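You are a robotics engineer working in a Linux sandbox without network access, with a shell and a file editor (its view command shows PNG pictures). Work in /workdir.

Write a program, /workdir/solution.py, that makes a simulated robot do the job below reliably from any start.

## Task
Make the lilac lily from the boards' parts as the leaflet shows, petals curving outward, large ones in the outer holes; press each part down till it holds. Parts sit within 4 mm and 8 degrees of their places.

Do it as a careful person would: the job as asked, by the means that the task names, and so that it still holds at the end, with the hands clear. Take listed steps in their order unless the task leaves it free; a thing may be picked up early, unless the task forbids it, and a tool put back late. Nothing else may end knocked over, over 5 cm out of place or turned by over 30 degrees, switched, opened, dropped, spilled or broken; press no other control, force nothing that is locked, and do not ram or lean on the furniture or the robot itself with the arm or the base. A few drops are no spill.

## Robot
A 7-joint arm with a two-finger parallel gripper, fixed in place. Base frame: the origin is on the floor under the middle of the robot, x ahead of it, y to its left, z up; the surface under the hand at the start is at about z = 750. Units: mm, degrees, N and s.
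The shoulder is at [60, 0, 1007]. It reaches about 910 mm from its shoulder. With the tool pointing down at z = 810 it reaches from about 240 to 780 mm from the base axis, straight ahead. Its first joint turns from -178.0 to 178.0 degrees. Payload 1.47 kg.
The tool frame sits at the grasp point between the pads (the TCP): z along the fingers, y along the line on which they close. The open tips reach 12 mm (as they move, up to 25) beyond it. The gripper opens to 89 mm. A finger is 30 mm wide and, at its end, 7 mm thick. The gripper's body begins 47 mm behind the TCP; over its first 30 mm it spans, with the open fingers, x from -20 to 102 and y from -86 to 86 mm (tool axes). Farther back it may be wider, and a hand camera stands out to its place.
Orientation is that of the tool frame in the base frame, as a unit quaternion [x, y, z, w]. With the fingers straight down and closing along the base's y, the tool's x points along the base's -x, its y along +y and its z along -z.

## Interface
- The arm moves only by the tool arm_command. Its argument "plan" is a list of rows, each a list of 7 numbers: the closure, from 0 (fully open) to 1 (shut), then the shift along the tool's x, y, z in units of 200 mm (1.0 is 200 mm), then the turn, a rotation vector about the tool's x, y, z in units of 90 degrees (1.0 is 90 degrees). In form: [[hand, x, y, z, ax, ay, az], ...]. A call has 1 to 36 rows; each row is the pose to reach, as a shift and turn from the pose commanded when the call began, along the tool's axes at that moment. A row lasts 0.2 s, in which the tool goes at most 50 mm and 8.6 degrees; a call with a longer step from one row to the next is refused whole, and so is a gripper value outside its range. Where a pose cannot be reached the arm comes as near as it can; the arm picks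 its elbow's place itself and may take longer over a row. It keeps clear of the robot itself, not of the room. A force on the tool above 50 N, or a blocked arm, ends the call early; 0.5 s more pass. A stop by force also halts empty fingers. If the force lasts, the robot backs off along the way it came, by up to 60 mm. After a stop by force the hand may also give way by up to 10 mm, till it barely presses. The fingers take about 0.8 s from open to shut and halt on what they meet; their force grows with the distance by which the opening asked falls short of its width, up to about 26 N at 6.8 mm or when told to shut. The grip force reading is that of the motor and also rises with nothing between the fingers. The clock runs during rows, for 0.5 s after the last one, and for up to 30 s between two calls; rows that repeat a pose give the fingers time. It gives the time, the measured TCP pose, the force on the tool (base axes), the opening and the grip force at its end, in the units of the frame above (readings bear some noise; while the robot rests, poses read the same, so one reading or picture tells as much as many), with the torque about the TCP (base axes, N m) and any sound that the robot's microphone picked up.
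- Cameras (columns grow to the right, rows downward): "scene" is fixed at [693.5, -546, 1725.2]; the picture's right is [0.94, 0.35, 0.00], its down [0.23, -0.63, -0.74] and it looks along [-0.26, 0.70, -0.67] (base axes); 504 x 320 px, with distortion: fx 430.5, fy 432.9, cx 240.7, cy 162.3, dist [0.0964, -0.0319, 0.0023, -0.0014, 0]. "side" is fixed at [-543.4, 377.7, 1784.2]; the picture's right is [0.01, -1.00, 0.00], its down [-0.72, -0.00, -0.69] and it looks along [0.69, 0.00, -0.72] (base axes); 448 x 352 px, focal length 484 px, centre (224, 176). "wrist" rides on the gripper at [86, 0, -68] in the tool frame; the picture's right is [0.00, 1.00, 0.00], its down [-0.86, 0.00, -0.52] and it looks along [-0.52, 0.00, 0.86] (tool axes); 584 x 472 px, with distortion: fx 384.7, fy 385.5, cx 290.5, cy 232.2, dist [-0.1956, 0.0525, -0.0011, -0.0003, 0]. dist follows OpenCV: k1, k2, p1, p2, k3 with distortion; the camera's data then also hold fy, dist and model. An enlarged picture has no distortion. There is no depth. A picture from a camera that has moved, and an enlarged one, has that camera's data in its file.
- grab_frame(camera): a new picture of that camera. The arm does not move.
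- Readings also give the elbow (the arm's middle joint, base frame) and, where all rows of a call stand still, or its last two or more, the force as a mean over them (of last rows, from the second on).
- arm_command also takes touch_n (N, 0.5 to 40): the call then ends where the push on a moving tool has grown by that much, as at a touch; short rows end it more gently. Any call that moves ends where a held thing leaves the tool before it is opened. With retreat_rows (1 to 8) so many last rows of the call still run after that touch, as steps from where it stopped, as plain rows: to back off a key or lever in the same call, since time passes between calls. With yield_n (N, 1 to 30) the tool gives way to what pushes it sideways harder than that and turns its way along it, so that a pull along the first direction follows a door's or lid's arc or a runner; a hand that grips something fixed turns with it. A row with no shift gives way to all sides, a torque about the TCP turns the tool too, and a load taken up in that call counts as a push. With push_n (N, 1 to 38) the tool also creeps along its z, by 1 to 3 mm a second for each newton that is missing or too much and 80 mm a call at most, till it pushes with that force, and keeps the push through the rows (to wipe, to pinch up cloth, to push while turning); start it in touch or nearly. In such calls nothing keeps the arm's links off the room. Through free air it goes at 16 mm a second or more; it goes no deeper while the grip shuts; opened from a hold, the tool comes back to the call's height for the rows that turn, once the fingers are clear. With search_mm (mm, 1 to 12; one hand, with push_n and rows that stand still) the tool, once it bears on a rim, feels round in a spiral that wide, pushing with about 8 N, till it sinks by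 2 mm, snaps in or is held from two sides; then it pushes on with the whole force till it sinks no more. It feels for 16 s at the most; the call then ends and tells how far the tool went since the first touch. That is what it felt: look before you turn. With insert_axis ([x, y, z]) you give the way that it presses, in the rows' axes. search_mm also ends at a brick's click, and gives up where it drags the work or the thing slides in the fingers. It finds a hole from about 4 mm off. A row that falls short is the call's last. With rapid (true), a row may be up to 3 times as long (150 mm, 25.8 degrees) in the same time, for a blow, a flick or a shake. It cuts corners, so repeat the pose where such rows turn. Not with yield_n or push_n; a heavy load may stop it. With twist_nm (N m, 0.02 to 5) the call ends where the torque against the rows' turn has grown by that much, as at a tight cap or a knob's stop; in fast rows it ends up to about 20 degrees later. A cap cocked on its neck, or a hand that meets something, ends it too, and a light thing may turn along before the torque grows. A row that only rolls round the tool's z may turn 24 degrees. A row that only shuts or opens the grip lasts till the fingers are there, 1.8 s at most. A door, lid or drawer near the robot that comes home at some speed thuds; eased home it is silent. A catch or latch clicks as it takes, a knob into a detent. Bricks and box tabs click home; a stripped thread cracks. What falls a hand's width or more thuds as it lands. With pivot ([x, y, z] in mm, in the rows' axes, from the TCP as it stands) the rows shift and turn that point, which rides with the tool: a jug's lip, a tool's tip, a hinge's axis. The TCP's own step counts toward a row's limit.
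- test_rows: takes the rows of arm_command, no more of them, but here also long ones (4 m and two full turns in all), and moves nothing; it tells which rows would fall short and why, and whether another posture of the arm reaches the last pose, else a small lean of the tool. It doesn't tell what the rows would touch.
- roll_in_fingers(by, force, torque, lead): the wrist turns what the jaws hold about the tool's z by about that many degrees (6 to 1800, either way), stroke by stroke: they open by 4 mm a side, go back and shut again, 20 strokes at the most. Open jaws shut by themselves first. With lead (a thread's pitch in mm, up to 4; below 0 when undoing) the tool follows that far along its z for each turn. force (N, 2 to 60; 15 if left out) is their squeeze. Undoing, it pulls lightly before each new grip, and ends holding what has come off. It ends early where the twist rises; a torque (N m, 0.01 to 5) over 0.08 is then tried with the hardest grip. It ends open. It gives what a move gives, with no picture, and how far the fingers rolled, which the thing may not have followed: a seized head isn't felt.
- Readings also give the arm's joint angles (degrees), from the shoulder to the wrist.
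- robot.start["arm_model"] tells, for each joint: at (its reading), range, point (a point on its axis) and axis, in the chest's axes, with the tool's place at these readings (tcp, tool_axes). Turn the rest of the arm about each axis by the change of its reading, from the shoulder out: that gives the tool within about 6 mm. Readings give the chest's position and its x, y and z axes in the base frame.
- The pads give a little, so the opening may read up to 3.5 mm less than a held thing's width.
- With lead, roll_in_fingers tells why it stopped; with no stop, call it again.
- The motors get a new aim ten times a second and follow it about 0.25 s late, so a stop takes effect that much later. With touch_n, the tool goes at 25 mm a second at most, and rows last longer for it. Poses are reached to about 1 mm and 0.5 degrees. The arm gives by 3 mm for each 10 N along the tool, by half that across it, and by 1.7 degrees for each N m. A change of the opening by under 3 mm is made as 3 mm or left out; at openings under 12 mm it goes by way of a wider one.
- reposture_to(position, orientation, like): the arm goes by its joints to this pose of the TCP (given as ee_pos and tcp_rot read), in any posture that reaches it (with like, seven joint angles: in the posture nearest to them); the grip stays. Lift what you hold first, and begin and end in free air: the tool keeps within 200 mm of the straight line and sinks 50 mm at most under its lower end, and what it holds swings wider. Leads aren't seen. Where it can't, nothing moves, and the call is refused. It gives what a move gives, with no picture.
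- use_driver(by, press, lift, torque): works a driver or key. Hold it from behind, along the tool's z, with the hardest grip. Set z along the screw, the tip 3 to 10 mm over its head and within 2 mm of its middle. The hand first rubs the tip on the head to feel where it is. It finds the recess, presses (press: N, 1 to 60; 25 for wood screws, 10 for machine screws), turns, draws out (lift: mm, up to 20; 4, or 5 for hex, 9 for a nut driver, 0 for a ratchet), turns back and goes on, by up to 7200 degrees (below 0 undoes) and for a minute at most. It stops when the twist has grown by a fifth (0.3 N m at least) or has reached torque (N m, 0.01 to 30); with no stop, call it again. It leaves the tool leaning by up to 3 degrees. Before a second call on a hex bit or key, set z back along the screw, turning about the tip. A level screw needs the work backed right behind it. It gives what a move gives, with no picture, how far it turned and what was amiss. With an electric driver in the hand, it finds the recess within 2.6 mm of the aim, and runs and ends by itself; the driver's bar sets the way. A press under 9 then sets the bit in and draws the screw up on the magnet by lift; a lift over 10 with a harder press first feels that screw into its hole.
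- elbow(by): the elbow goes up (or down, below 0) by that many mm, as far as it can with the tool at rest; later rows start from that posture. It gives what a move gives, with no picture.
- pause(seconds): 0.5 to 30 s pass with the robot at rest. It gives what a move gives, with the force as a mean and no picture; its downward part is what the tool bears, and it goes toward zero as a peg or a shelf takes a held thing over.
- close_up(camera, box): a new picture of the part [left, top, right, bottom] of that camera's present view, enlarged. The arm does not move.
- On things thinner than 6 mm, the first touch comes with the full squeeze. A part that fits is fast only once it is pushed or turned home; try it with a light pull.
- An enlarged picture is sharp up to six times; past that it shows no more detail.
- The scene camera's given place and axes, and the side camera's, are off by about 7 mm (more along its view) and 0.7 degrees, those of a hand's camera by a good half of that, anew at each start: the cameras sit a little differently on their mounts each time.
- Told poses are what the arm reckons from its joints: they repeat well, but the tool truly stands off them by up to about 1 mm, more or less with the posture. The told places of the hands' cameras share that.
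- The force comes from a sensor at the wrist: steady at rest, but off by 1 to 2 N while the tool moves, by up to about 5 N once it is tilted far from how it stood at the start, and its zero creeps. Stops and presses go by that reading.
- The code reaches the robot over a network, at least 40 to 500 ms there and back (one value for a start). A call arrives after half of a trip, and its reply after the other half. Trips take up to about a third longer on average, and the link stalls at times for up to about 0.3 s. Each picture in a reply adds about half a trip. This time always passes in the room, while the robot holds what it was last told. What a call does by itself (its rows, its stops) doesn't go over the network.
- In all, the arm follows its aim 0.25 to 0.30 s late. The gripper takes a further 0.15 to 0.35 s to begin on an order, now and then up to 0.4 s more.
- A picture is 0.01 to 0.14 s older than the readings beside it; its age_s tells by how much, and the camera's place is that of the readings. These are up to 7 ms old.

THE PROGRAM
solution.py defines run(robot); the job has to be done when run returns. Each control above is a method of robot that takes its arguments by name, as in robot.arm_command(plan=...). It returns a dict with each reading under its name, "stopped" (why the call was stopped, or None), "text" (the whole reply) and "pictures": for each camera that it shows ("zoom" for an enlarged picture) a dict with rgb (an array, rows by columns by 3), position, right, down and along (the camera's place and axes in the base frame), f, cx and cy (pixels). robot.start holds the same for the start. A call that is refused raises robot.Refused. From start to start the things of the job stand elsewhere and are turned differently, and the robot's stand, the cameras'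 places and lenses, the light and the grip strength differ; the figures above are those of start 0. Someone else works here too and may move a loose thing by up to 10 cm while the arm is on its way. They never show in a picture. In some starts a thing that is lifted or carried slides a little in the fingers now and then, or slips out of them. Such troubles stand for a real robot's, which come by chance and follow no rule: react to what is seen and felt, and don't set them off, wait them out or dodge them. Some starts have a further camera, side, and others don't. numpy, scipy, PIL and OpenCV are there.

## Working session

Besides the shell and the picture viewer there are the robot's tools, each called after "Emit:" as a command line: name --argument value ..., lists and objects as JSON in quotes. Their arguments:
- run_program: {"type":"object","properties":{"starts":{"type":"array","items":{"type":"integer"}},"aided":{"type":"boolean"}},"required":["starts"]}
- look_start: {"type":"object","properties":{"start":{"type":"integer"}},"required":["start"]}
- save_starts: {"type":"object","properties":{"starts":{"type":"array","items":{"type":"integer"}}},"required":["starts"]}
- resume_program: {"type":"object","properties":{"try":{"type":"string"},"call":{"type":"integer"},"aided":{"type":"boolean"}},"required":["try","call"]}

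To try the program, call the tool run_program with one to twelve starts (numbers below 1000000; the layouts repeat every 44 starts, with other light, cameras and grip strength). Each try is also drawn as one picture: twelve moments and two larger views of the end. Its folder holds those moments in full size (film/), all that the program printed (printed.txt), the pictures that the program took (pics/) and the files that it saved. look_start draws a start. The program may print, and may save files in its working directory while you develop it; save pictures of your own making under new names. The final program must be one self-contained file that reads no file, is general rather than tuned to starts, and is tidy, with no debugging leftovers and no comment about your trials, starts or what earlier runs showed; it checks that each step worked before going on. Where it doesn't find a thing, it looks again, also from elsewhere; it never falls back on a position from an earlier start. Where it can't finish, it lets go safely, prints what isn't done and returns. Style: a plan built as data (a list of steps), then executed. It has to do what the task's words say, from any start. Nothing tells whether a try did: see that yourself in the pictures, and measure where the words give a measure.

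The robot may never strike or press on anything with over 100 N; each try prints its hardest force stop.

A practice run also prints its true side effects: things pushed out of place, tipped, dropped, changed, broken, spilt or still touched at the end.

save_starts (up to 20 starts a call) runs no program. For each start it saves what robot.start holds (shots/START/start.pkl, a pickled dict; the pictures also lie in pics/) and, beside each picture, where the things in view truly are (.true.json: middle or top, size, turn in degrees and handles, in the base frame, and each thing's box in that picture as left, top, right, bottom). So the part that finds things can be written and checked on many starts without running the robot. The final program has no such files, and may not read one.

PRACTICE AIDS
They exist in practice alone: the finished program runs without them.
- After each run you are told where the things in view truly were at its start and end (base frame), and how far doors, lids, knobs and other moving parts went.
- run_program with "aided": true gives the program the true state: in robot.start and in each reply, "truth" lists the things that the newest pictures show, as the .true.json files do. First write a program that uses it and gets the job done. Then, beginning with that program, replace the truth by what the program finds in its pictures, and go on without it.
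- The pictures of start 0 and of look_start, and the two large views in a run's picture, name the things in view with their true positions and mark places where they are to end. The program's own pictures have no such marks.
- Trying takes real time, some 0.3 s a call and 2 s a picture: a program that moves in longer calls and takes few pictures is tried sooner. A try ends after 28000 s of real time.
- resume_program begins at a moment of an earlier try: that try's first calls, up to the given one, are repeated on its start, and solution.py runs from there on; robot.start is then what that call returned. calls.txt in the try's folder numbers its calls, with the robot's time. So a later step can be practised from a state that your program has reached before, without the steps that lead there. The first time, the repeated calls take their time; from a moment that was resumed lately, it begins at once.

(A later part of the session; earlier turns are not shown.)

```bash
cd /workdir && cat src/40_arm.py src/50_bench.py
```

```text
# ---------------------------------------------------------------- free space

class Setback(Exception):
    """Something did not go as planned, and can be tried again."""


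class Stuck(Exception):
    """There is no way to go on."""


def hand_height(tool, opening):
    low, high, margin = hand_boxes(opening)
    up = tool[2, :3] * [1, -np.sign(tool[2, 1]), 1]
    return (tool[2, 3] + np.minimum(low * up, high * up).sum(1) - TABLE - 3 * margin).min()


class Space:
    """Tells how much room the hand, the arm and a carried part have among given points."""

    def __init__(self, points):
        self.points, self.columns = points, points.T.copy()
        self.tree = cKDTree(points)

    def hand_gap(self, tool, opening, sweep=0, closing=False):
        """With sweep, also on the way in along the tool's z; with closing, also between the pads."""
        low, high, margin = hand_boxes(opening)
        low[:, 2] -= sweep
        if closing:
            low[0, 1] = -high[0, 1]
        x, y, z = tool[:3, :3].T @ self.columns - (tool[:3, 3] @ tool[:3, :3])[:, None]
        y = abs(y)
        near = (z < 45) & (y < 115) & (abs(x) < np.where(z < -22, 140, 35))
        gaps = [np.maximum(low[:, k, None] - v[near], v[near] - high[:, k, None])
                for k, v in enumerate((x, y, z))]
        return (np.maximum(np.maximum(*gaps[:2]), gaps[2]) - margin[:, None]).min(initial=20)

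    def hand_room(self, tool, opening, sweep=0, closing=False):
        height = hand_height(tool, opening)
        return height if height < 0 else min(height, self.hand_gap(tool, opening, sweep, closing))

    def way_out(self, tool, opening):
        """How far the hand has to draw back to be clear."""
        return next((back for back in range(20, 110, 10) if self.hand_gap(
            tool @ shift(-back * Z), opening, closing=True) > 13), 110)

    def arm_room(self, q):
        tool, elbow, wrist = forward(q)
        centres = np.stack([tool[..., :3, 3] - back * tool[..., :3, 2] for back in (180, 245)]
                           + [wrist + t * (elbow - wrist) for t in np.linspace(0, 1, 6)], -2)
        reach = self.tree.query(centres, distance_upper_bound=120)[0]
        radii = np.r_[52, 55, 70, 60, 70, 80, 90, 90]
        return (np.minimum(reach, centres[..., 2] - TABLE - 15) - radii).min(-1)

    def part_gap(self, points):
        return self.tree.query(points, distance_upper_bound=40)[0].min(initial=40)

    def part_room(self, points):
        return min(self.part_gap(points), points[:, 2].min() - TABLE)

    def posture(self, tool, near, then=()):
        """Good joint angles for a pose, from which straight moves reach the poses that follow."""
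        options = postures(tool)
        if len(options):
            options = options[self.arm_room(options) > 12]
        cost = awkwardness(options) + 0.1 * abs(options - near).sum(1)
        for q in options[cost.argsort()[:9:4]]:
            end = q
            for goal in then:
                end = track(end, goal)
                if end is None or self.arm_room(end) < 5 or abs(end - q).max() > 60:
                    break
            else:
                return q
        return None

    def room_along(self, start, end, opening, load):
        q = np.linspace(start, end, int(abs(end - start).max() / 2.5) + 2)
        room = self.arm_room(q).min()
        for tool in forward(q)[0]:
            room = min(room, self.hand_room(tool, opening, closing=True))
            if load is not None:
                room = min(room, self.part_room(apply(tool, load)))
            if room < 0:
                break
        return room

    def route(self, start, end, opening, load):
        """Postures to go through, by the lowest way that has room."""
        wanted = min(15, *(self.room_along(q, q, opening, load) - 2 for q in (start, end)))
        for level in (0, 170, 240, 310, 380, None):
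            first, last = (tucked(q) if level is None else raised(q, TABLE + level)
                           for q in (start, end))
            for via in ([[]] if level == 0 else [[first], [last], [first, last]]):
                way = [start, *via, end]
                if all(self.room_along(a, b, opening, load) > wanted for a, b in zip(way, way[1:])):
                    return way[1:]
        return None


def raised(q, height):
    """The posture with the tool at least that high, drawn in as far as the reach demands."""
    tool = forward(q)[0]
    for inward in (0, 50, 110, 180):
        step = max(0, height - tool[2, 3]) * Z - inward * unit(tool[:3, 3] * [1, 1, 0])
        found = track(q, shift(step) @ tool)
        if found is not None:
            return found
    return q


def tucked(q):
    return np.array([heading(forward(q)[0][:3, 3] - SHOULDER), 0, 0, 90, 0, 90, q[6]])


# ---------------------------------------------------------------- the arm

class Arm:
    """The robot's controls, in poses of the base frame."""

    def __init__(self, robot):
        self.robot = robot
        self.snaps = 0
        self.read(robot.start, np.eye(4))
        self.asked = self.opening

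    def read(self, reply, aim):
        self.reply = reply
        self.tool = frame(Rotation.from_quat(reply["tcp_rot"]).as_matrix(), reply["ee_pos"])
        arrived = length((aim - self.tool)[:3, 3]) < 2.5 and turn_between(aim, self.tool) < 1.5
        self.aim = aim if arrived and not reply.get("stopped") else self.tool
        self.joints = np.array(reply["joint angles"], float)
        self.force = np.array(reply["ft_force"], float)
        self.opening, self.squeeze = reply["gripper_width"], reply["gripper_force"]
        self.snaps += str(reply.get("heard")).count("snap") - str(reply.get("heard")).count("pop")

    def rows(self, motions, **options):
        closure = float(np.clip(1 - self.asked / OPEN, 0, 1))
        plan = [[closure, *(motion / [200, 200, 200, 90, 90, 90]).tolist()] for motion in motions]
        self.read(self.robot.arm_command(plan=plan, **options), self.aim @ twist(motions[-1]))
        return not self.reply["stopped"]

    def fingers(self, opening):
        if opening != self.asked:
            self.asked = opening
            self.rows(np.zeros((1, 6)))

    def move(self, goal, step=30, **options):
        """Goes straight to a pose, by so many mm a row; tells whether nothing stopped it."""
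        motion = untwist(inverse(self.aim) @ goal)
        count = int(min(36, max(length(motion[:3]) / step, length(motion[3:]) / 7.5) + 1))
        return self.rows(np.outer(np.arange(1, count + 1) / count, motion), **options)

    def move_by(self, offset, step=30, **options):
        return self.move(shift(offset) @ self.aim, step, **options)

    def press(self, force, unloaded, **options):
        """Presses down, then eases off; `unloaded` is the upward force that is read in free air."""
        self.rows(np.zeros((6, 6)), push_n=float(np.clip(force + unloaded, 1, 38)),
                  insert_axis=(-self.tool[2, :3]).tolist(), **options)
        for _ in range(4):
            if self.force[2] - unloaded > 4:
                self.move_by((self.force[2] - unloaded) / 3.2 * Z)
        self.aim = self.tool

    def loosen(self, force):
        """Eases the grip to about that force. Small changes have to go by way of a firmer grip."""
        for _ in range(5):
            if self.squeeze > force + 0.8:
                wider = self.asked + 0.25 * (self.squeeze - force) + 0.15 * min(5, self.squeeze - force)
                if wider < self.asked + 3.1:
                    self.fingers(max(0, self.asked - 3.1))
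                self.fingers(wider)
                self.rows(np.zeros((3, 6)))

    def swing(self, q, splits=2):
        """Goes by the joints, in halves where the whole way is too curved or is refused."""
        if abs(q - self.joints).max() < 0.5:
            return True
        tools = forward(np.linspace(self.joints, q, 15))[0]
        path, goal = tools[:, :3, 3], tools[-1]
        sag = min(path[0, 2], path[-1, 2]) - path[:, 2].min()
        bow = length(path - np.linspace(path[0], path[-1], 15)).max()
        if sag < 35 and bow < 150:
            try:
                self.read(self.robot.reposture_to(
                    position=goal[:3, 3].tolist(), like=q.tolist(),
                    orientation=Rotation.from_matrix(goal[:3, :3]).as_quat().tolist()), goal)
                return not self.reply["stopped"]
            except self.robot.Refused:
                pass
        if not splits:
            return self.move(goal, 45)
        return self.swing((self.joints + q) / 2, splits - 1) and self.swing(q, splits - 1)


class Camera:
    """Takes views with one of the robot's cameras."""

    def __init__(self, arm, name):
        self.arm, self.name, self.lens = arm, name, arm.robot.start["pictures"][name]
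        self.fixed = name != "wrist"
        self.mount = np.eye(4)
        self.doubt = np.array((8, 8, 15, 1, 1, 1) if self.fixed else (4, 4, 6, 0.5, 0.5, 0.5))

    def box_around(self, points):
        lens, size = self.lens, np.array(self.lens["rgb"].shape[1::-1])
        pose = camera_pose(lens) if self.fixed else self.arm.tool @ CAMERA
        seen = apply(inverse(pose @ self.mount), points)
        rays = (seen[:, :2] / np.maximum(seen[:, 2:], 1)).clip(-1, 1)
        bulge = np.polyval([*lens.get("dist", [0, 0])[1::-1], 1], length(rays) ** 2)
        pixels = (rays * bulge[:, None] * lens["f"] + [lens["cx"], lens["cy"]]).clip(0, size)
        half = (np.ptp(pixels, axis=0) / 2 + (8 if self.fixed else 45)).clip(size / 12, size / 2)
        middle = ((pixels.min(0) + pixels.max(0)) / 2).clip(half, size - half)
        return np.r_[middle - half, middle + half].astype(int).tolist()

    def view(self, points, screens=np.zeros((0, 4))):
        """A view enlarged to the points; `screens` are balls that may stand in the way."""
        arm = self.arm
        reply = arm.robot.close_up(camera=self.name, box=self.box_around(points))
        view = View(reply["pictures"]["zoom"], self.mount, points.mean(0))
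        if self.fixed:
            view.mark_hand(arm.tool, hand_corners(arm.opening))
            view.mark_balls(np.vstack([arm_balls(arm.joints), screens]))
        else:
            view.mark_hand(view.told @ inverse(CAMERA), hand_corners(arm.opening)[:, :4])
        return view


# ---------------------------------------------------------------- what is on the table

def board_pattern(x, y):
    return 2 * ((abs(x) < 120) & (abs(y) < 75)) - 1 * ((abs(x) < 140) & (abs(y) < 95))


def holder_pattern(x, y):
    return 2 * (np.hypot(x, y) < 55) - 1 * (np.hypot(x, y) < 75)


def leaflet_pattern(x, y):
    return (y < 90) * (2 * ((abs(x) < 140 + 0.15 * y) & (y > 0)) - 1 * ((abs(x) < 175) & (y > -30)))


def within(centre, radius):
    return lambda points: length((points - centre)[..., :2]) < radius


def surroundings(point, radius):
    """Points that mark out a flat space around a point."""
    return np.vstack([point + spin(2, range(0, 360, 30))[:, :3, :3] @ [radius, 0, z] for z in (-20, 60)])


def viewpoints(point, distance, tool, views):
    """Tool poses that look at a point; those that are handy and unlike earlier views cost least."""
    bearing, elevation, roll = np.array(list(product(
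        range(0, 360, 30), (82, 70, 58, 46, 34), range(0, 360, 30)))).T
    cameras = (shift(point) @ spin(2, bearing) @ spin(1, 270 - elevation) @ spin(2, roll)
               @ shift(-distance * Z))
    tools = cameras @ inverse(CAMERA)
    cost = between(tools[:, :3, 2], -Z) + 0.15 * turn_between(tools, tool)
    for view in views:
        cost += 4 * np.maximum(0, 48 - between(cameras[:, :3, 2], point - view.pose[:3, 3]))
    return zip(cost, tools)


def cheapest(options, judge, patience):
    """Judges (cost, ...) options, cheap ones first, until so many have passed; returns the best."""
    passed = []
    for option in sorted(options, key=lambda option: option[0]):
        if len(passed) == patience or any(best.cost < option[0] + 3 for best in passed):
            break
        passed += filter(None, [judge(*option)])
    return min(passed, key=lambda best: best.cost, default=None)


Stance = namedtuple("Stance", "cost posture")


class Bench:
    """Keeps track of the things on the table, and takes the hand safely among them."""

    def __init__(self, robot, kinds):
        self.arm = Arm(robot)
        self.kinds = kinds
        self.wrist = Camera(self.arm, "wrist")
        self.fixed = [Camera(self.arm, name) for name in robot.start["pictures"] if name != "wrist"]
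        self.things, self.flower = [], []
        self.held = self.lost_at = None
        self.leaflet = np.zeros((0, 3))
        tops = [camera.lens["position"] for camera in self.fixed]
        self.masts = np.vstack([np.linspace([*top[:2], TABLE], top, 60) for top in tops])

    def the(self, kind):
        return next(thing for thing in self.flower + self.things if thing.kind is kind)

    def loose_parts(self):
        return [thing for thing in self.things
                if thing.kind.freedom is LOOSE and thing not in self.flower]

    def space(self, without=()):
        return Space(np.vstack([self.masts, self.leaflet]
                               + [thing.skin for thing in self.things if thing not in without]))

    def travel(self, q):
        """Goes to a posture; tells whether there was a way."""
        arm = self.arm
        load = apply(inverse(self.held.tool), self.held.skin[::5]) if self.held else None
        space = self.space()
        way = space.route(arm.joints, q, arm.opening, load)
        if not way and space.room_along(arm.joints, arm.joints, arm.opening, load) < 15:
            arm.move_by(50 * Z, 5, touch_n=6)
            way = space.route(arm.joints, q, arm.opening, load)
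        if way and not all(arm.swing(posture) for posture in way):
            raise Setback("the arm was stopped on its way")
        return bool(way)

    def open_wide(self):
        """Takes empty fingers out of the camera's view as far as there is room."""
        arm, space = self.arm, self.space()
        for opening in (OPEN, 65, 45):
            if not self.held and arm.asked < opening - 5 and space.hand_room(arm.tool, opening) > 6:
                arm.fingers(opening)

    def views(self, points, cameras=None):
        """Views of the points as the arm stands, by all cameras unless some are named."""
        screens = np.c_[self.leaflet, np.full(len(self.leaflet), 12)]
        views = [camera.view(points, screens) for camera in cameras or [self.wrist, *self.fixed]]
        if self.held:
            self.held.follow(self.arm.tool)
            for view in views:
                view.hidden |= cv2.dilate(view.silhouette(self.held), None,
                                          iterations=int(2 * view.scale) + 1)
        return views

    def look_at(self, point, distance, views=()):
        """The given views and, if the arm can take it, one more from another side."""
        arm, space = self.arm, self.space()

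        def judge(cost, tool):
            if tool[2, 3] > TABLE + 150 and space.hand_room(tool, OPEN, closing=True) > 15:
                q = space.posture(tool, arm.joints)
                if q is not None and awkwardness(q) < 30:
                    return Stance(cost + 0.2 * abs(q - arm.joints).max(), q)

        stance = cheapest(viewpoints(point, distance, arm.tool, views), judge, 12)
        if stance and self.travel(stance.posture):
            self.open_wide()
            return [*views, *self.views(surroundings(point, distance), [self.wrist])]
        return list(views)

    def overview(self, bearings):
        views = []
        for bearing in sorted(bearings, reverse=bool(heading(self.arm.tool[:3, 3]) > 15)):
            camera = spin(2, bearing) @ shift([450, 0, TABLE + 480]) @ spin(1, 170) @ spin(2, -90)
            q = self.space().posture(camera @ inverse(CAMERA), self.arm.joints)
            if q is not None and self.travel(q):
                views += self.views(surroundings(apply(camera, 480 * Z), 600), [self.wrist])
        return views

    def take_stock(self):
        """Finds the boards, the holder and the leaflet, then the parts around the boards."""
        views = []
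        for bearings in ((-22, 12, 46), (-55, -5, 30, 75)):
            views += self.overview(bearings)
            if self.find_furniture(views):
                break
        else:
            raise Setback("the boards, the holder and the leaflet were not all found")
        boards = sorted(self.things[:2], key=lambda b: length(b.middle - self.arm.tool[:3, 3]))
        surveys = []
        for board, other in (boards, boards[::-1]):
            surveys.append(self.survey(board.middle, 400))
            views += surveys[-1] + self.views(np.vstack([other.skin, self.the(HOLDER).skin]), self.fixed)
        for board, survey in zip(boards, surveys):
            self.find_again(board, survey[:-len(self.fixed)])
        calibrate([self.wrist], self.things, [v for v in views if v.mount is self.wrist.mount], 10)
        for camera in self.fixed:
            aim_roughly(camera.mount, boards, views)
        calibrate([self.wrist, *self.fixed], self.things, views, 10)
        for board, survey in zip(boards, surveys):
            for colour in (lilac,) if board.kind is PETAL_BOARD else (green, white):
                self.find_parts(colour, survey, board.middle, 270)
        calibrate([self.wrist, *self.fixed], self.things, views, 3)

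    def find_furniture(self, views):
        """The petal board is to the left, the stem board to the right, the leaflet behind them."""
        in_reach, yaws = within(0, 850), range(0, 180, 4)
        score, first = find_patch(views, wood, 8, board_pattern, yaws, in_reach)
        if score < 0.3:
            return False
        score, second = find_patch(views, wood, 8, board_pattern, yaws, lambda points: (
            within(first[:3, 3], 650)(points) & ~within(first[:3, 3], 280)(points)
            & in_reach(points) & ~within(0, 300)(points)))
        if score < 0.3:
            return False
        right, left = sorted([first, second], key=lambda pose: heading(pose[:3, 3]))
        row = shift((left + right)[:3, 3] / 2) @ spin(2, heading((right - left)[:3, 3]))
        score, holder = find_patch(views, pale, 16, holder_pattern, [0], within(row[:3, 3], 230))
        other_score, leaflet = find_patch(
            views, pale, 0, leaflet_pattern, heading(row[:3, 0]) + np.arange(-24, 25, 3),
            within(apply(row, 200 * Y), 220))
        if min(score, other_score) < 0.4:
            return False
        left, right = (pose @ spin(2, 180 * (pose[:3, 0] @ row[:3, 0] < 0)) for pose in (left, right))
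        self.flower = [Thing(HOLDER, holder)]
        self.things = [Thing(PETAL_BOARD, left), Thing(STEM_BOARD, right), *self.flower]
        self.leaflet = apply(leaflet @ spin(0, -30), Shape().box((-152, -5, 0), (152, 10, 420), 12).skin)
        return True

    def survey(self, point, distance):
        """Three views from the wrist, then one from each fixed camera."""
        views = []
        for _ in range(3):
            views = self.look_at(point, distance, views)
        return views + self.views(surroundings(point, 0.6 * distance), self.fixed)

    def group(self, thing):
        """The things that are fast to this one."""
        fast = [other for other in self.flower if other.kind is not LEAVES]
        return fast if thing in fast else [thing]

    def find_again(self, base, views):
        """Searches for a board, or for the holder with what it bears, around where it was."""
        moved = self.flower if base.kind is HOLDER else [base]
        if Fit(moved, views, self.things, SETTLED).solve(4) > 0.6:
            return
        height, pattern = (16, holder_pattern) if base.kind is HOLDER else (8, board_pattern)
        yaws = heading(base.pose[:3, 0]) + np.arange(-44, 45, 4)
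        score, found = find_patch(views, base.kind.colour, height, pattern, yaws,
                                  within(base.middle, 130))
        turns = range(0, 360, 20) if len(moved) > 2 else [0]
        changes = [np.eye(4)] + [found @ spin(2, yaw) @ inverse(base.pose)
                                 for yaw in turns if score > 0.3]
        trials = [[Thing(thing.kind, change @ thing.pose) for thing in moved] for change in changes]
        others = [thing for thing in self.things if thing not in moved]
        matches = [Fit(trial, views, others + trial).solve(10) for trial in trials]
        if max(matches) > base.kind.likely:
            for thing, copy in zip(moved, trials[np.argmax(matches)]):
                thing.pose = copy.pose

    def find_parts(self, colour, views, centre, radius):
        """Checks the known parts of a colour near a spot, and looks there for the missing ones."""
        for part in self.loose_parts():
            if part.kind.colour is colour and within(centre, radius)(part.middle):
                shown = coloured_share(views, colour, part.skin)[1] > 1
                if shown.mean() > 0.7 and Fit([part], views, self.things).solve() < part.kind.likely:
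                    self.things.remove(part)
        stand = self.the(STEM_BOARD)
        for kind, hole in zip((STEM, STAMENS), stand.kind.shape.holes):
            part = Thing(kind, stand.pose @ shift([*hole[:2], 8]))
            if kind in self.missing(colour) and Fit([part], views, self.things).solve() > kind.likely:
                self.things.append(part)
        if self.missing(colour):
            self.things += discover(self.missing(colour), views, centre, radius, self.things)

    def missing(self, colour):
        kinds = [kind for kind in self.kinds if kind.colour is colour]
        for thing in self.things:
            if thing.kind in kinds:
                kinds.remove(thing.kind)
        return kinds

    def look_again(self, colour, spot, distance=260):
        views = self.survey(spot, distance)
        if len(views) > 1:
            for base in self.things[:3]:
                if within(spot, 130)(base.skin).mean() > 0.3:
                    self.find_again(base, views)
            self.find_parts(colour, views, spot, 0.6 * distance)

    def locate(self, kind):
        """The loose parts of a kind. If none is known, searches ever farther afield."""
        home, other = self.the(PETAL_BOARD), self.the(STEM_BOARD)
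        if kind.colour is not lilac:
            home, other = other, home
        spots = [] if self.lost_at is None else [self.lost_at]
        spots += [home.middle, self.the(HOLDER).middle,
                  *apply(home.pose, list(product((-150, 150), (110, -110), [0]))), other.middle]
        for spot in spots:
            if not any(part.kind is kind for part in self.loose_parts()):
                self.look_again(kind.colour, np.r_[spot[:2], TABLE + 20], 330)
        return [part for part in self.loose_parts() if part.kind is kind]
```

```bash
cd /workdir && cat src/60_grips.py src/70_planner.py
```

```text
# ---------------------------------------------------------------- ways to hold the parts

# hold: the tool's pose in the part's frame. shut: the opening that is asked for.
# rolls: the fingers may turn the part square to them as they close. sound: it can take a part home.
Grip = namedtuple("Grip", "hold width shut rolls sound cost")
BLADES = {LARGE: LARGE_BLADE, SMALL: SMALL_BLADE}


def between_pads(points, tool, opening):
    """Those points, in the tool frame, that the pads would close on."""
    local = apply(inverse(tool), points)
    behind_tips = tip_depth(opening) - local[:, 2]
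    return local[(abs(local[:, 0]) < 15) & (behind_tips > 0) & (behind_tips < 38)]


def settled(points, tool):
    """The tool turned about its tips until the pads lie flat on what is between them."""
    pinched = between_pads(points, tool, 16)
    normals = unit([(x, 1, z) for x, z in product(np.linspace(-0.4, 0.4, 21), repeat=2)])
    thinnest = normals[np.ptp(pinched @ normals.T, axis=0).argmin()]
    return tool @ about(tip_depth(16) * Z, aligning(Y, thinnest))


def grips_at(kind, site, leans, depths, shut=0, rolls=False, sound=True, cost=0):
    """Grips that close along a site's y, lean from its -z and reach beyond it by the depths."""
    grips = []
    for lean, depth, flip in product(leans, depths, (0, 180)):
        tool = site @ spin(1, 180 + lean) @ spin(2, flip) @ shift((depth - tip_depth(16)) * Z)
        if rolls:
            tool = settled(kind.shape.skin, tool)
        across = between_pads(kind.shape.skin, tool, 16)[:, 1]
        width = np.ptp(across)
        hold = tool @ shift([0, across.min() + width / 2, tip_depth(16) - tip_depth(width)])
        grips.append(Grip(hold, width, shut, rolls, sound, cost + 1.5 * (max(depths) - depth)))
    return grips


def face_site(blade, station):
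    spine, normal = blade_spine(blade)
    return shift(spine[station]) @ aligning(-Y, normal[station])


def edge_site(blade, station):
    return shift(apply(face_site(blade, station), -4 * Y)) @ spin(2, 90)


def both_ways(*angles):
    return sorted({sign * angle for angle in angles for sign in (1, -1)})


def round_grips(kind, height, leans, depths, **how):
    return [grip for yaw in range(0, 180, 15) for grip in grips_at(
        kind, shift(height * Z) @ spin(2, yaw), both_ways(*leans), depths, **how)]


def petal_grips(kind, edges, reach):
    """A petal is pressed home by its edges; the pads have to reach so far over its widest place."""
    blade, grips = BLADES[kind], []
    for station in (2, 4, 5, 6, 7, 9):
        grips += grips_at(kind, face_site(blade, station), both_ways(65, 90, 115), range(-4, 9, 3),
                          shut=4, rolls=True, sound=False, cost=4 * abs(station - 5.5))
    for station in edges:
        for grip in grips_at(kind, edge_site(blade, station), range(-150, 151, 15), (2, 5, 8, 11, 14)):
            x, _, z = apply(inverse(grip.hold), edge_site(blade, 7)[:3, 3])
            cover = min(tip_depth(grip.width) - z, 19 - abs(x))
            grips.append(grip._replace(sound=cover > reach, cost=2.5 * max(0, 12 - cover)))
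    return grips


def leaf_grips():
    """The leaf pair is held lightly, as its bore closes in a firm grip."""
    grips = grips_at(LEAVES, shift(10 * Z), both_ways(0, 15, 30, 45, 150, 180), (-4, -1, 2, 5), shut=12.2)
    for yaw in (90, -90):
        grips += grips_at(LEAVES, spin(2, yaw) @ face_site(LEAF_BLADE, 5), both_ways(70, 90),
                          (0, 3, 6, 9), shut=5.5, rolls=True, cost=20)
    return grips


GRIP_MAKERS = {
    STEM: lambda: (round_grips(STEM, 122, (0, 15, 30), [12])
                   + round_grips(STEM, 67, (45, 55, 65), range(-4, 9, 2), cost=15)),
    LEAVES: leaf_grips,
    CALYX: lambda: round_grips(CALYX, 28, (0, 15, 30, 45, 60, 90, 135, 180), (5, 9)),
    LARGE: lambda: petal_grips(LARGE, (4, 6, 7, 8, 9), 9),
    SMALL: lambda: petal_grips(SMALL, (5, 7, 8, 9), -2),
    STAMENS: lambda: round_grips(STAMENS, 92, (0, 15, 30, 45, 55), range(-3, 13, 3))}


@lru_cache
def grips_of(kind):
    return GRIP_MAKERS[kind]()


# ---------------------------------------------------------------- choosing grips and seats

HOVER = 10      # the gap over a seat at which a part is lined up
LIFT = 60       # a part is lifted by this much before it is carried
APPROACH = 70   # the hand takes a last look from this far behind a grip
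PLAY = 8        # the fingers open at least this much wider than a part


class Seat(namedtuple("Seat", "base spot turn depth final cost", defaults=[0, False, 0])):
    """A place for a part on a base; the part goes on or in by `depth`."""

    @property
    def pose(self):
        base = self.base.pose
        return shift(apply(base, self.spot)) @ spin(2, heading(base[:3, 0])) @ self.turn


Pick = namedtuple("Pick", "cost part grip opening posture seat")
Placing = namedtuple("Placing", "cost seat posture")

# Which way may be up, in a part's own frame, when it is set on the table; the handiest ways first.
# From the last of them, petals and leaves tip over onto their sides.
PETAL_RESTS = [[(1, -0.45, 0.3), (-1, -0.45, 0.3), (0, -1, 0.6)],
               [(side * x, y, z) for side in (1, -1)
                for x, y, z in ((1, 0.3, -0.1), (0.8, 0.4, 0.5), (0.5, 0.3, 0.8))]]
RESTS = {LARGE: PETAL_RESTS, SMALL: PETAL_RESTS, CALYX: [[Z], [X, Y, -X, -Y]],
         LEAVES: [[Z], [(0, 1, 0.25), (0, -1, 0.25)], [(1, 0, 0.1), (-1, 0, 0.1)]]}


def pick_pose(part, grip):
    """Where the tool goes for a grip, and how wide the part is between the fingers there."""
    tool, skin = part.pose @ grip.hold, part.skin
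    if grip.rolls:
        pinched = apply(tool, between_pads(skin, tool, grip.width))
        roll = untwist(aligning(tool[:3, 1], tool[:3, 1] * [1, 1, 0]))
        tool = about(pinched[pinched[:, 2].argmin()], twist(roll / max(1, length(roll) / 50))) @ tool
    local = apply(inverse(tool), skin)
    across = np.r_[0, local[(abs(local[:, 0]) < 17) & (local[:, 2] < tip_depth(16) + 2), 1]]
    return tool @ shift((across.min() + across.max()) / 2 * Y), min(np.ptp(across), OPEN - PLAY)


def release_opening(grip):
    return grip.width + (3 if grip.rolls else 1) * PLAY


class Planner:
    """Finds a grip on a part and a seat for it that the arm has room and reach for."""

    def __init__(self, bench, step, part):
        self.bench, self.step, self.part = bench, step, part
        self.space = bench.space([part])
        self.homeless, self.trials = set(), 0
        self.own = Space(part.kind.shape.skin)

    def destinations(self, up):
        """Lists of seats, best first, for a part that lay with `up` on top."""
        yield self.final_seats()
        yield [] if self.part.kind in (LEAVES, CALYX) else self.stands()
        handier = True
        for ups in RESTS.get(self.part.kind, []):
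            handier = handier and between(np.array(ups), up).min() > 45
            yield sum(map(self.free_spots, ups), []) if handier else []
        yield self.free_spots(up)

    def final_seats(self):
        step, bench = self.step, self.bench
        base = bench.the(step.base)
        offset = heading(bench.the(step.facing).pose[:3, 0]) - heading(base.pose[:3, 0])
        seats = [Seat(base, spot, spin(2, offset + yaw), step.depth, True) for spot, yaw in step.places]
        taken = [thing.pose[:3, 3] for thing in bench.things
                 if thing.kind is step.part and thing is not self.part]
        return [seat for seat in seats if all(length(seat.pose[:3, 3] - at) > 12 for at in taken)]

    def stands(self):
        """The free holes of the boards."""
        seats, skin = [], self.own.points[::5]
        for base in map(self.bench.the, (STEM_BOARD, PETAL_BOARD)):
            around = self.bench.space([self.part, base])
            holes = [Seat(base, hole - 15 * Z, spin(2, yaw), 16.5)
                     for hole in base.kind.shape.holes for yaw in range(0, 360, 20)]
            seats += [seat for seat in holes if around.part_gap(apply(seat.pose, skin)) > 8]
        return seats

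    def free_spots(self, up):
        """Spots on the bare table, beside and between the boards."""
        base, turn = self.bench.the(PETAL_BOARD), aligning(up, Z) @ shift(-self.part.kind.shape.middle)
        turn = shift(-apply(turn, self.own.points)[:, 2].min() * Z) @ turn
        spots = np.array(list(product(range(-90, 480, 30), range(10, 190, 30), [0])))
        places = apply(base.pose, spots)
        cost = 0.1 * abs(length(places[:, :2]) - 520) - self.space.tree.query(places)[0].clip(0, 80)
        return [Seat(base, spot + drop * Z, spin(2, yaw) @ turn, cost=drop)
                for spot in spots[cost.argsort()[:4:3]] for drop in (1, 12, 25)
                for yaw in range(0, 360, 45)]

    def best_pick(self, seats, part, avoid=(), patience=4, budget=200):
        """The best grip on the part for these seats, if possible unlike those to avoid."""
        ups = np.unique(np.round([seat.turn[2, :3] for seat in seats], 3), axis=0)
        grips = [grip for grip in grips_of(part.kind) if self.suits(grip, seats[0])]
        holds, rolls = np.array([grip.hold for grip in grips]), [grip.rolls for grip in grips]
        tools = part.pose @ holds
        first, slant = between(tools[:, :3, 2], -Z), abs(tools[:, 2, 1])
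        last = between(holds[:, None, :3, 2], -ups).min(1)
        hides_foot = (holds[:, :3, 0] * holds[:, :3, 3]).sum(1) > 5
        costs = ([grip.cost for grip in grips] + 0.15 * first + (first - 48).clip(0) + 0.3 * last
                 + (last - 60).clip(0) + 25 * slant ** 2 + 25 * hides_foot * bool(seats[0].depth)
                 + 25 * sum(turn_between(holds, other.hold) < 12 for other in avoid))
        usable = (first < 65) & (last < 100) & (rolls | (slant < 0.7)) & (costs < budget)
        self.trials = 0
        return cheapest([(costs[k], grips[k]) for k in np.flatnonzero(usable)],
                        lambda cost, grip: self.pick(cost, grip, part, seats), patience)

    def suits(self, grip, seat):
        return grip.sound or not seat.final

    def pick(self, cost, grip, part, seats):
        if id(grip) in self.homeless if seats[0].final else self.trials > 600:
            return None
        space, (tool, width) = self.space, pick_pose(part, grip)
        opening, shut, joints = width + PLAY, 0.7 * grip.width, self.bench.arm.joints
        if min(hand_height(tool, opening), hand_height(tool, shut)) < 1.5:
            return None
        room = space.hand_gap(tool, opening, APPROACH, closing=True)
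        if (room < 1.5 or space.hand_gap(tool, shut) < 1.5
                or self.own.hand_gap(inverse(part.pose) @ tool, opening) < 1.5):
            return None
        posture = space.posture(tool @ shift(-APPROACH * Z), joints, [tool, shift(LIFT * Z) @ tool])
        if posture is None:
            return None
        placing = self.best_placing(seats, grip, posture, 2)
        if not placing:
            self.homeless.update([id(grip)] * seats[0].final)
            return None
        cost += (2 * max(0, 4 - room) + 0.3 * awkwardness(posture) + 0.02 * abs(posture - joints).max()
                 + placing.cost)
        wider = min(OPEN, opening + 6)
        has_room = space.hand_gap(tool, wider, APPROACH) >= min(room, 4) and hand_height(tool, wider) > 1
        return Pick(cost, part, grip, wider if has_room else opening, posture, placing.seat)

    def best_placing(self, seats, grip, posture, patience=6):
        options, start = [], forward(posture)[0]
        for seat in seats:
            tool = seat.pose @ grip.hold
            backward = -tool[:2, 2] @ unit(tool[:2, 3])
            if self.suits(grip, seat) and (seat.depth or abs(tool[2, 1]) < 0.85):
                options.append((15 * max(0, backward + 0.3) + 0.02 * turn_between(tool, start)
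                                + 0.005 * length((tool - start)[:3, 3]) + seat.cost, seat, tool))
        return cheapest(options, lambda *option: self.placing(*option, grip, posture), patience)

    def placing(self, cost, seat, tool, grip, near):
        space, opening, hover = self.space, release_opening(grip), shift((seat.depth + HOVER) * Z)
        if hand_height(tool, opening) < 1.5 or not len(postures(hover @ tool)):
            return None
        self.trials += 1
        room = space.hand_gap(tool, opening, APPROACH)
        if (room < 1.5 or space.hand_gap(hover @ tool, grip.width) < 1.5
                or space.posture(hover @ tool, near, [tool]) is None):
            return None
        back = max(space.way_out(tool, opening), self.own.way_out(grip.hold, opening))
        skin, inward = apply(hover @ seat.pose, self.own.points[::4]), -unit(tool[:3, 3] * [1, 1, 0])
        for entry in (20 * Z, 45 * Z, 20 * Z + 60 * inward, 20 * Z + 70 * seat.pose[:3, 1],
                      75 * Z + 60 * inward, 80 * Z):
            way = np.linspace(0.2, 1, 9)[:, None, None] * entry + skin
            start = shift(entry) @ hover @ tool
            if (space.part_room(way[-1]) > 15 and space.hand_room(start, grip.width) > 15
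                    and space.part_room(way.reshape(-1, 3)) > 2):
                posture = space.posture(start, near, [hover @ tool, tool, tool @ shift(-back * Z)])
                if posture is not None:
                    return Placing(cost + 4 * max(0, 6 - room) + 0.3 * awkwardness(posture)
                                   + 0.02 * abs(posture - near).max(), seat, posture)
        return None
```

```bash
cd /workdir && cat src/80_hands.py src/90_plan.py dev/spy.py dev/trace.py; ls dev tools exp
```

```text
# ---------------------------------------------------------------- doing it

class Florist:
    """Carries out the steps."""

    def __init__(self, bench):
        self.bench, self.arm = bench, bench.arm
        self.grip = self.lay_up = None
        self.measured = False
        self.failed_grips, self.placings = [], []

    def carry_out(self, step):
        """Picks and places until a part is home; tells whether it got there."""
        self.failed_grips = []
        for _ in range(24):
            try:
                if not self.bench.held:
                    self.pick_up(self.choose_pick(step))
                if self.put_down(step):
                    return True
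            except Setback as setback:
                print(f"{step.part.name}: {setback}")
        return False

    def choose_pick(self, step):
        bench = self.bench
        planners = [Planner(bench, step, part) for part in bench.locate(step.part)]
        for choices in zip(*(planner.destinations(planner.part.pose[2, :3]) for planner in planners)):
            picks = [planner.best_pick(seats, planner.part, self.failed_grips)
                     for planner, seats in zip(planners, choices) if seats]
            if any(picks):
                return min(filter(None, picks), key=lambda pick: pick.cost)
        raise Stuck(f"no {step.part.name} could be {'gripped' if planners else 'found'}")

    def pick_up(self, pick):
        bench, arm, part = self.bench, self.arm, pick.part
        if not bench.travel(pick.posture):
            self.failed_grips.append(pick.grip)
            raise Setback("there is no way to it")
        bench.open_wide()
        before = part.skin
        match = Fit([part], bench.views(before), bench.things, NUDGED).solve(4)
        if match < part.kind.likely or length(part.skin - before).mean() > 6:
            bench.look_again(part.kind.colour, before.mean(0))
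            raise Setback("it was not where it had been seen")
        tool = pick_pose(part, pick.grip)[0]
        sunk = 1.5 - min(hand_height(tool, pick.opening), hand_height(tool, 0.7 * pick.grip.width))
        tool = shift(max(0, sunk) * Z) @ tool
        self.grip, self.lay_up, self.placings = pick.grip, part.pose[2, :3], []
        self.failed_grips.append(pick.grip)
        arm.fingers(pick.opening)
        if not (arm.move(tool @ shift(-35 * Z)) and arm.move(tool, 4, touch_n=5)):
            if length((tool - arm.tool)[:3, 3]) > 3:
                self.lose(part, "the fingers met something")
        arm.fingers(pick.grip.shut)
        if pick.grip.rolls and not self.feels_part():
            arm.fingers(pick.grip.shut - 3.2)
        bench.things.remove(part)
        bench.held, self.measured = part, bool(pick.seat.depth)
        part.pose, part.tool = arm.tool @ inverse(pick.grip.hold), arm.tool
        for _ in range(2):
            if arm.move(shift(LIFT * Z) @ tool, 10):
                break
        self.check_hold()
        self.failed_grips.pop()

    def feels_part(self):
        return self.arm.opening > 1.5 and self.arm.squeeze > 0.35

    def check_hold(self, also=np.zeros((0, 3))):
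        """Makes sure that the part is in the fingers. If it is bound for a hole, measures how it
        sits there, and returns the views, which also show the given points."""
        bench, arm, part = self.bench, self.arm, self.bench.held
        part.follow(arm.tool)
        part.scale = np.clip(1 - arm.squeeze / 17 if self.grip.rolls else arm.opening / self.grip.width,
                             0.48, 1)
        if self.measured:
            expected, views = part.pose, bench.views(np.vstack([part.skin, also]))
            if self.fit_in_hand(views) > part.kind.likely - 0.1 * self.feels_part():
                return views
            part.pose, self.measured = expected, False
            if self.feels_part():
                raise Setback("it sits askew in the fingers")
        if not self.feels_part():
            self.lose(part, "it is not in the fingers")
        return None

    def fit_in_hand(self, views):
        """The part is squashed between the pads, and may have slid down or swivelled there."""
        bench, arm, part = self.bench, self.arm, self.bench.held
        downhill = np.degrees(np.arctan2(-arm.tool[2, 0], -arm.tool[2, 2]))
        pads = arm.tool @ shift(12 * Z) @ spin(1, downhill)
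        slips = [pads @ shift(slide * Z) @ spin(1, swivel) @ inverse(pads) @ part.pose
                 for swivel in (0, 20, -20, 45, -45) for slide in (0, 12)]
        return best_fit(part, slips, views, bench.things, 8, freedom=IN_HAND, pads=pads)

    @property
    def hold(self):
        """The tool's pose as seen from the foot of the held part."""
        return inverse(self.bench.held.foot) @ self.bench.held.tool

    def lose(self, part, why):
        """Lets go, and looks where the part is now."""
        bench = self.bench
        bench.lost_at = np.r_[self.arm.tool[:2, 3], TABLE + 20]
        self.let_go()
        bench.things.remove(part)
        bench.look_again(part.kind.colour, bench.lost_at, 300)
        raise Setback(why)

    def put_down(self, step):
        """Takes the held part home if it can, else to where it can be gripped better."""
        bench, arm, part = self.bench, self.arm, self.bench.held
        seat = self.carry(step)
        self.line_up(seat)
        snaps, unloaded = arm.snaps, arm.force[2]
        if seat.depth:
            self.insert(seat, unloaded)
        self.lower(seat, 3 * (self.grip.rolls and seat.depth > 0), 4, 3)
        pressed = seat.final and step.press > 0
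        if pressed:
            self.press_home(seat, step.press, snaps, unloaded)
        self.let_go()
        if self.inspect(part, seat, pressed) and seat.final:
            bench.flower.append(part)
        return part in bench.flower

    def carry(self, step):
        """Carries the part to the best kind of seat that has not failed too often in this grip."""
        bench = self.bench
        planner = Planner(bench, step, bench.held)
        grip = self.grip._replace(hold=inverse(bench.held.pose) @ bench.held.tool)
        for rank, seats in enumerate(planner.destinations(self.lay_up)):
            if seats and self.placings.count(rank) < 3 and (self.measured or not seats[0].depth):
                placing = planner.best_placing(seats, grip, self.arm.joints)
                try:
                    if placing and bench.travel(placing.posture):
                        self.placings.append(rank)
                        return placing.seat
                except Setback:
                    self.check_hold()
                    raise
        raise Stuck(f"there is nowhere to put the {step.part.name}")

    def above(self, seat, height):
        return shift(height * Z) @ seat.pose @ self.hold

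    def foot_offset(self, seat):
        return (self.arm.tool @ inverse(self.hold) - seat.pose)[:3, 3]

    def line_up(self, seat):
        """Brings the part over the seat, by pictures that show both."""
        bench, arm = self.bench, self.arm
        base = bench.group(seat.base)
        around = np.vstack([thing.skin for thing in base])
        around = around[length(around - seat.pose[:3, 3]) < 70]
        if seat.depth and self.grip.rolls:
            arm.loosen(2.2)
            self.check_hold()
        for _ in range(4):
            arm.move(self.above(seat, seat.depth + HOVER), 5, touch_n=4)
            views = self.check_hold(around)
            if not seat.depth:
                return
            Fit(base, views, bench.things, SETTLED).solve(4)
            goal = self.above(seat, seat.depth + HOVER)
            if length((goal - arm.tool)[:3, 3]) < 5 and turn_between(goal, arm.tool) < 5:
                return
        self.back_out(seat, "it could not be lined up")

    def lower(self, seat, height, force, step):
        """Goes down to a height over the seat, or to a touch; tells whether it got there."""
        self.arm.move_by((height - self.foot_offset(seat)[2]) * Z, step, touch_n=force)
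        return self.foot_offset(seat)[2] < height + 2

    def insert(self, seat, unloaded):
        """Starts the part on its way in, feeling for the hole if need be, and looks that it is in."""
        arm = self.arm
        arm.move(self.above(seat, seat.depth + 4), 10)
        if not self.lower(seat, seat.depth - 9, 3, 1.5):
            arm.press(6, unloaded, search_mm=4)
        self.check_hold()
        offset = self.foot_offset(seat)
        if offset[2] > seat.depth - 4 or length(offset[:2]) > 6:
            self.back_out(seat, "it did not find the hole")

    def press_home(self, seat, force, snaps, unloaded):
        """Presses till the part snaps in; if nothing is heard, tries it with a light pull."""
        arm = self.arm
        for more in (0, 8):
            if arm.snaps == snaps:
                arm.press(force + more, unloaded)
        pressed = arm.tool
        if arm.snaps == snaps:
            if arm.move_by(8 * Z, 1, touch_n=5):
                self.back_out(seat, "it did not snap in")
            arm.move(pressed, 3)

    def back_out(self, seat, why):
        self.arm.move_by((seat.depth + HOVER + 20 - self.foot_offset(seat)[2]) * Z, 10)
        raise Setback(why)

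    def let_go(self):
        """Opens the fingers and draws the hand back till it is clear."""
        bench, arm, part = self.bench, self.arm, self.bench.held
        if part:
            part.pose, part.scale = arm.tool @ inverse(self.hold), 1.0
            bench.things.append(part)
            bench.held = None
        arm.fingers(max(arm.asked, release_opening(self.grip)))
        arm.move(arm.aim @ shift(-bench.space().way_out(arm.tool, arm.opening) * Z), 12)

    def inspect(self, part, seat, pressed):
        """Looks where a part has ended up that was let go on a seat; tells whether it sits there."""
        bench, rest = self.bench, seat.pose
        spot, released = apply(rest, part.kind.shape.middle), part.pose
        bench.open_wide()
        views = bench.views(np.vstack([surroundings(spot, 75), part.skin]))
        if coloured_share(views, part.kind.colour, part.skin)[1].mean() < 1.7:
            views = bench.look_at(spot, 230, views)
        Fit(bench.group(seat.base), views, bench.things, SETTLED).solve(3)
        poses = [rest, released] + [rest @ spin(2, yaw) for yaw in range(20, 360, 20) if seat.depth]
        if best_fit(part, poses, views, bench.things) < part.kind.likely + 0.2:
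            if pressed:
                part.pose = rest
            else:
                bench.things.remove(part)
                bench.lost_at = spot
                bench.look_again(part.kind.colour, spot, 300)
                found = [other for other in bench.loose_parts() if other.kind is part.kind
                         and length(other.middle - spot) < 10]
                if not found:
                    return False
                part.pose, bench.things[bench.things.index(found[0])] = found[0].pose, part
        return length((part.pose - rest)[:3, 3]) < 4 and between(part.pose[:3, 2], Z) < 8



# ---------------------------------------------------------------- the plan

# A part goes on a base, in one of the places (spot on the base, turn from the thing it is facing),
# goes on or in by depth, and is pressed with so many newtons till it snaps; with 0, it slides home.
Step = namedtuple("Step", "part base facing places depth press")


def any_turn(height, every=15):
    return [(height * Z, yaw) for yaw in range(0, 360, every)]


def curving_outward(radius, first):
    return [(spot, heading(spot) - 90) for spot in ring(radius, first, 20.5)]


PLAN = [Step(STEM, HOLDER, HOLDER, any_turn(20), 30, 22),
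        Step(LEAVES, STEM, STEM, any_turn(75), 65, 0),
        Step(CALYX, STEM, LEAVES, any_turn(126, 60), 14, 26),
        *[Step(LARGE, CALYX, CALYX, curving_outward(16.5, 90), 17.5, 16)] * 3,
        *[Step(SMALL, CALYX, CALYX, curving_outward(10.5, 30), 17.5, 16)] * 3,
        Step(STAMENS, CALYX, CALYX, any_turn(20.5), 17.5, 16)]


def run(robot):
    bench = Bench(robot, [step.part for step in PLAN])
    florist = Florist(bench)
    remaining = list(PLAN)
    try:
        bench.take_stock()
        while remaining and florist.carry_out(remaining[0]):
            remaining.pop(0)
    except (Setback, Stuck) as setback:
        print(setback)
    if remaining:
        print("Not done:", ", ".join(step.part.name for step in remaining))
    else:
        print("The lily is complete.")


# ---- development only
import pickle as _pickle, time as _time
np.set_printoptions(precision=1,suppress=True,linewidth=200)
_LOG=open('log.txt','w');_NOW=[0,0]
def log(*a):_LOG.write('%4d %6.1f '%tuple(_NOW)+' '.join(('%.2f'%x if isinstance(x,float) else str(x)) for x in a)+'\n');_LOG.flush()
class _Enough(Exception):pass
class Spy:
    def __init__(s,robot):
        s.r=robot;s.Refused=robot.Refused;s.start=dict(robot.start);s.truth={};s.last=[];s.f=open('replies.pkl','wb')
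        if 'wrist' not in s.start.get('pictures',{}):
            s.start['pictures']={c:robot.grab_frame(camera=c)['pictures'][c] for c in ('wrist','scene','side')}
        s.keep('start',{},s.start)
    def keep(s,name,kw,r):
        _pickle.dump((name,kw,dict(r)),s.f);s.f.flush()
        T=r.get('truth') or [];s.last=T+[t for t in s.last if all(t['name']!=u['name'] or ('petal' in t['name'] and 'lily' in t['name'] and length(np.subtract(t['centre'],u['centre']))>25) for u in T)][:40]
    def __getattr__(s,name):
        def call(**kw):
            t=_NOW[1]
            if t>_LIMIT:raise _Enough()
            try:r=getattr(s.r,name)(**kw)
            except s.Refused as e:
                log('  ! refused',name,str(e)[:150],np.array(kw.get('like',[])),'from',s.q);_pickle.dump((name,kw,str(e)),s.f);raise
            _NOW[0]+=1;_NOW[1]=r.get('time_s',t);s.keep(name,kw,r)
            if name=='reposture_to':log('  . swing',np.array(r['joint angles']),'dq %.0f'%abs(np.array(kw['like'])-s.q).max(),'dt %.1f'%(_NOW[1]-t),'off %.0f'%abs(np.array(kw['like'])-r['joint angles']).max(),r['stopped'] or '')
            if name=='arm_command':log('  . rows',len(kw['plan']),{k:v for k,v in kw.items() if k not in('plan','insert_axis')},np.array(r['ee_pos']),'F',np.array(r['ft_force']),'w',r['gripper_width'],r['gripper_force'],r.get('heard') or '',(r['stopped'] or '')[:60],'SHORT' if 'out of reach' in r['text'] else '')
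            if 'joint angles' in r:s.q=np.array(r['joint angles'])
            return r
        if name=='q':return np.array(s.start['joint angles'])
        return call

_NAME={'holder':'stem holder','petal board':'petal board','stem board':'stem board','stem':'taped lily','leaf pair':'leaf pair','calyx':'calyx','large petal':'large lily','small petal':'small lily','stamen bunch':'lily stamen'}
def _err(th):
    c=th.kind.shape.corners;m=(c.min(0)+c.max(0))/2
    if th.kind.freedom is FLAT:m[2]=c[:,2].max()/2
    c=apply(th.pose,m);t=[t for t in _SPY[0].last if _NAME[th.kind.name] in t['name']]
    o='%s@%s'%(th.kind.name,np.round(th.pose[:3,3],1))
    if not t:return o+' tilt %.0f yaw %.0f'%(between(th.pose[:3,2],Z),heading(th.pose[:3,0]))
    t=min(t,key=lambda t:length(c-t['centre']))
    return o+' err%s tilt %.0f/%.0f yaw %.0f/%.0f'%(c-t['centre'],between(th.pose[:3,2],Z),t['tilt'],heading(th.pose[:3,0]),t['yaw'])
_SPY=[];_B=[]
def _state():
    b=_B[0];return [(t.kind.name,t.pose.copy(),t.tool,t.scale) for t in b.things+([b.held] if b.held else [])]
def _wrap(cls,name,after=None,before=None):
    f=getattr(cls,name)
    def g(self,*a,**k):
        if before:log('>',name,before(self,*a,**k))
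        t=_time.process_time();r=f(self,*a,**k);t=_time.process_time()-t
        if after:log('<',name,after(self,r,*a,**k),'cpu %.1f'%t if t>1.5 else '')
        if _B:
            b=_B[0];_pickle.dump((_NOW[0],{c.name:c.mount.copy() for c in [b.wrist]+b.fixed},_state(),[b.things.index(t) for t in b.flower],[b.masts,b.leaflet] if name=='take_stock' else None,b.in_hand if b.held else None),_ST);_ST.flush()
        return r
    setattr(cls,name,g)
_ST=open('states.pkl','wb')
_solve=Fit.solve
import sys as _sys
def _s(self,*a):
    r=_solve(self,*a);c=_sys._getframe(1).f_code.co_name
    if c not in('recognise','best_fit','discover','<genexpr>','<listcomp>'):log('    fit',c,'%.2f'%r,self.motion[:6],'sc %.2f'%self.things[0].scale,_err(self.things[-1]))
    return r
Fit.solve=_s
_bf=best_fit
def best_fit(t,*a,**k):
    r=_bf(t,*a,**k);log('    fit',_sys._getframe(1).f_code.co_name,'%.2f'%r,'sc %.2f'%t.scale,_err(t));return r
_wrap(Bench,'take_stock',lambda s,r:'%s\n      '%[untwist(c.mount) for c in [s.wrist]+s.fixed]+'\n      '.join(map(_err,s.things)))
_wrap(Bench,'look_again',lambda s,r,c,*a:'\n      '.join(_err(t) for t in s.loose_parts() if t.kind.colour is c),lambda s,*a:a[1:])
_wrap(Florist,'choose_pick',lambda s,p,*a:'%s cost %.0f/%.0f up %s hold %s z %s w %.1f open %.0f tilt %.0f'%(_err(p.part),p.cost,p.grip.cost,100*p.part.pose[2,:3],p.grip.hold[:3,3],100*p.grip.hold[:3,2],p.grip.width,p.opening,between(pick_pose(p.part,p.grip)[0][:3,2],-Z)))
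_wrap(Florist,'check_hold',lambda s,r,*a:untwist(inverse(s.bench.held.tool)@s.bench.held.pose@s.grip.hold))
_wrap(Florist,'line_up',None,lambda s,seat:'%s %s final=%s up %s yaw %.0f'%(seat.base.kind.name,seat.spot,seat.final,100*seat.turn[2,:3],heading(seat.turn[:3,0])))
_wrap(Florist,'lower',lambda s,r,seat,*a:'%s h %.1f'%(r,s.foot_offset(seat)[2]))
_wrap(Florist,'insert',lambda s,r,seat,*a:s.foot_offset(seat))
_wrap(Florist,'inspect',lambda s,r,part,seat,*a:'%s %s up %s'%(r,untwist(inverse(seat.pose)@part.pose),100*part.pose[2,:3]))
_wrap(Florist,'carry_out',lambda s,r,st:'======== %s %s'%(st.part.name,r))
_print=print
def print(*a):_print('%d %.0fs'%tuple(_NOW),*a);log('PRINT',*a)
_init=Bench.__init__
def _i(s,*a):_init(s,*a);_B.append(s)
Bench.__init__=_i
_run=run
def run(robot):
    _SPY.append(Spy(robot))
    try:_run(_SPY[0])
    except _Enough:print('time limit')
dev:
basin.py
collect.py
off.py
percept.py
plantest.py
replay.py
scene0.pkl
scene10.pkl
scene13.pkl
scene17.pkl
scene19.pkl
scene23.pkl
scene24.pkl
scene28.pkl
scene4.pkl
scene6.pkl
scene7.pkl
spy.py
trace.py

exp:
base.py
e1.py
e2.py
e3.py
e4.py
e4lib.py
e5.py
e6.py
e7.py
fit1.pkl
fit2.pkl
fit2.py
fitmodel.py
rect.py
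stand.py
vis.py
z1.py

tools:
build.sh
ed.py
grips.py
lay.py
lay2.py
lg.py
lg.sh
mont.py
ov.py
rp.py
tagm.py
```

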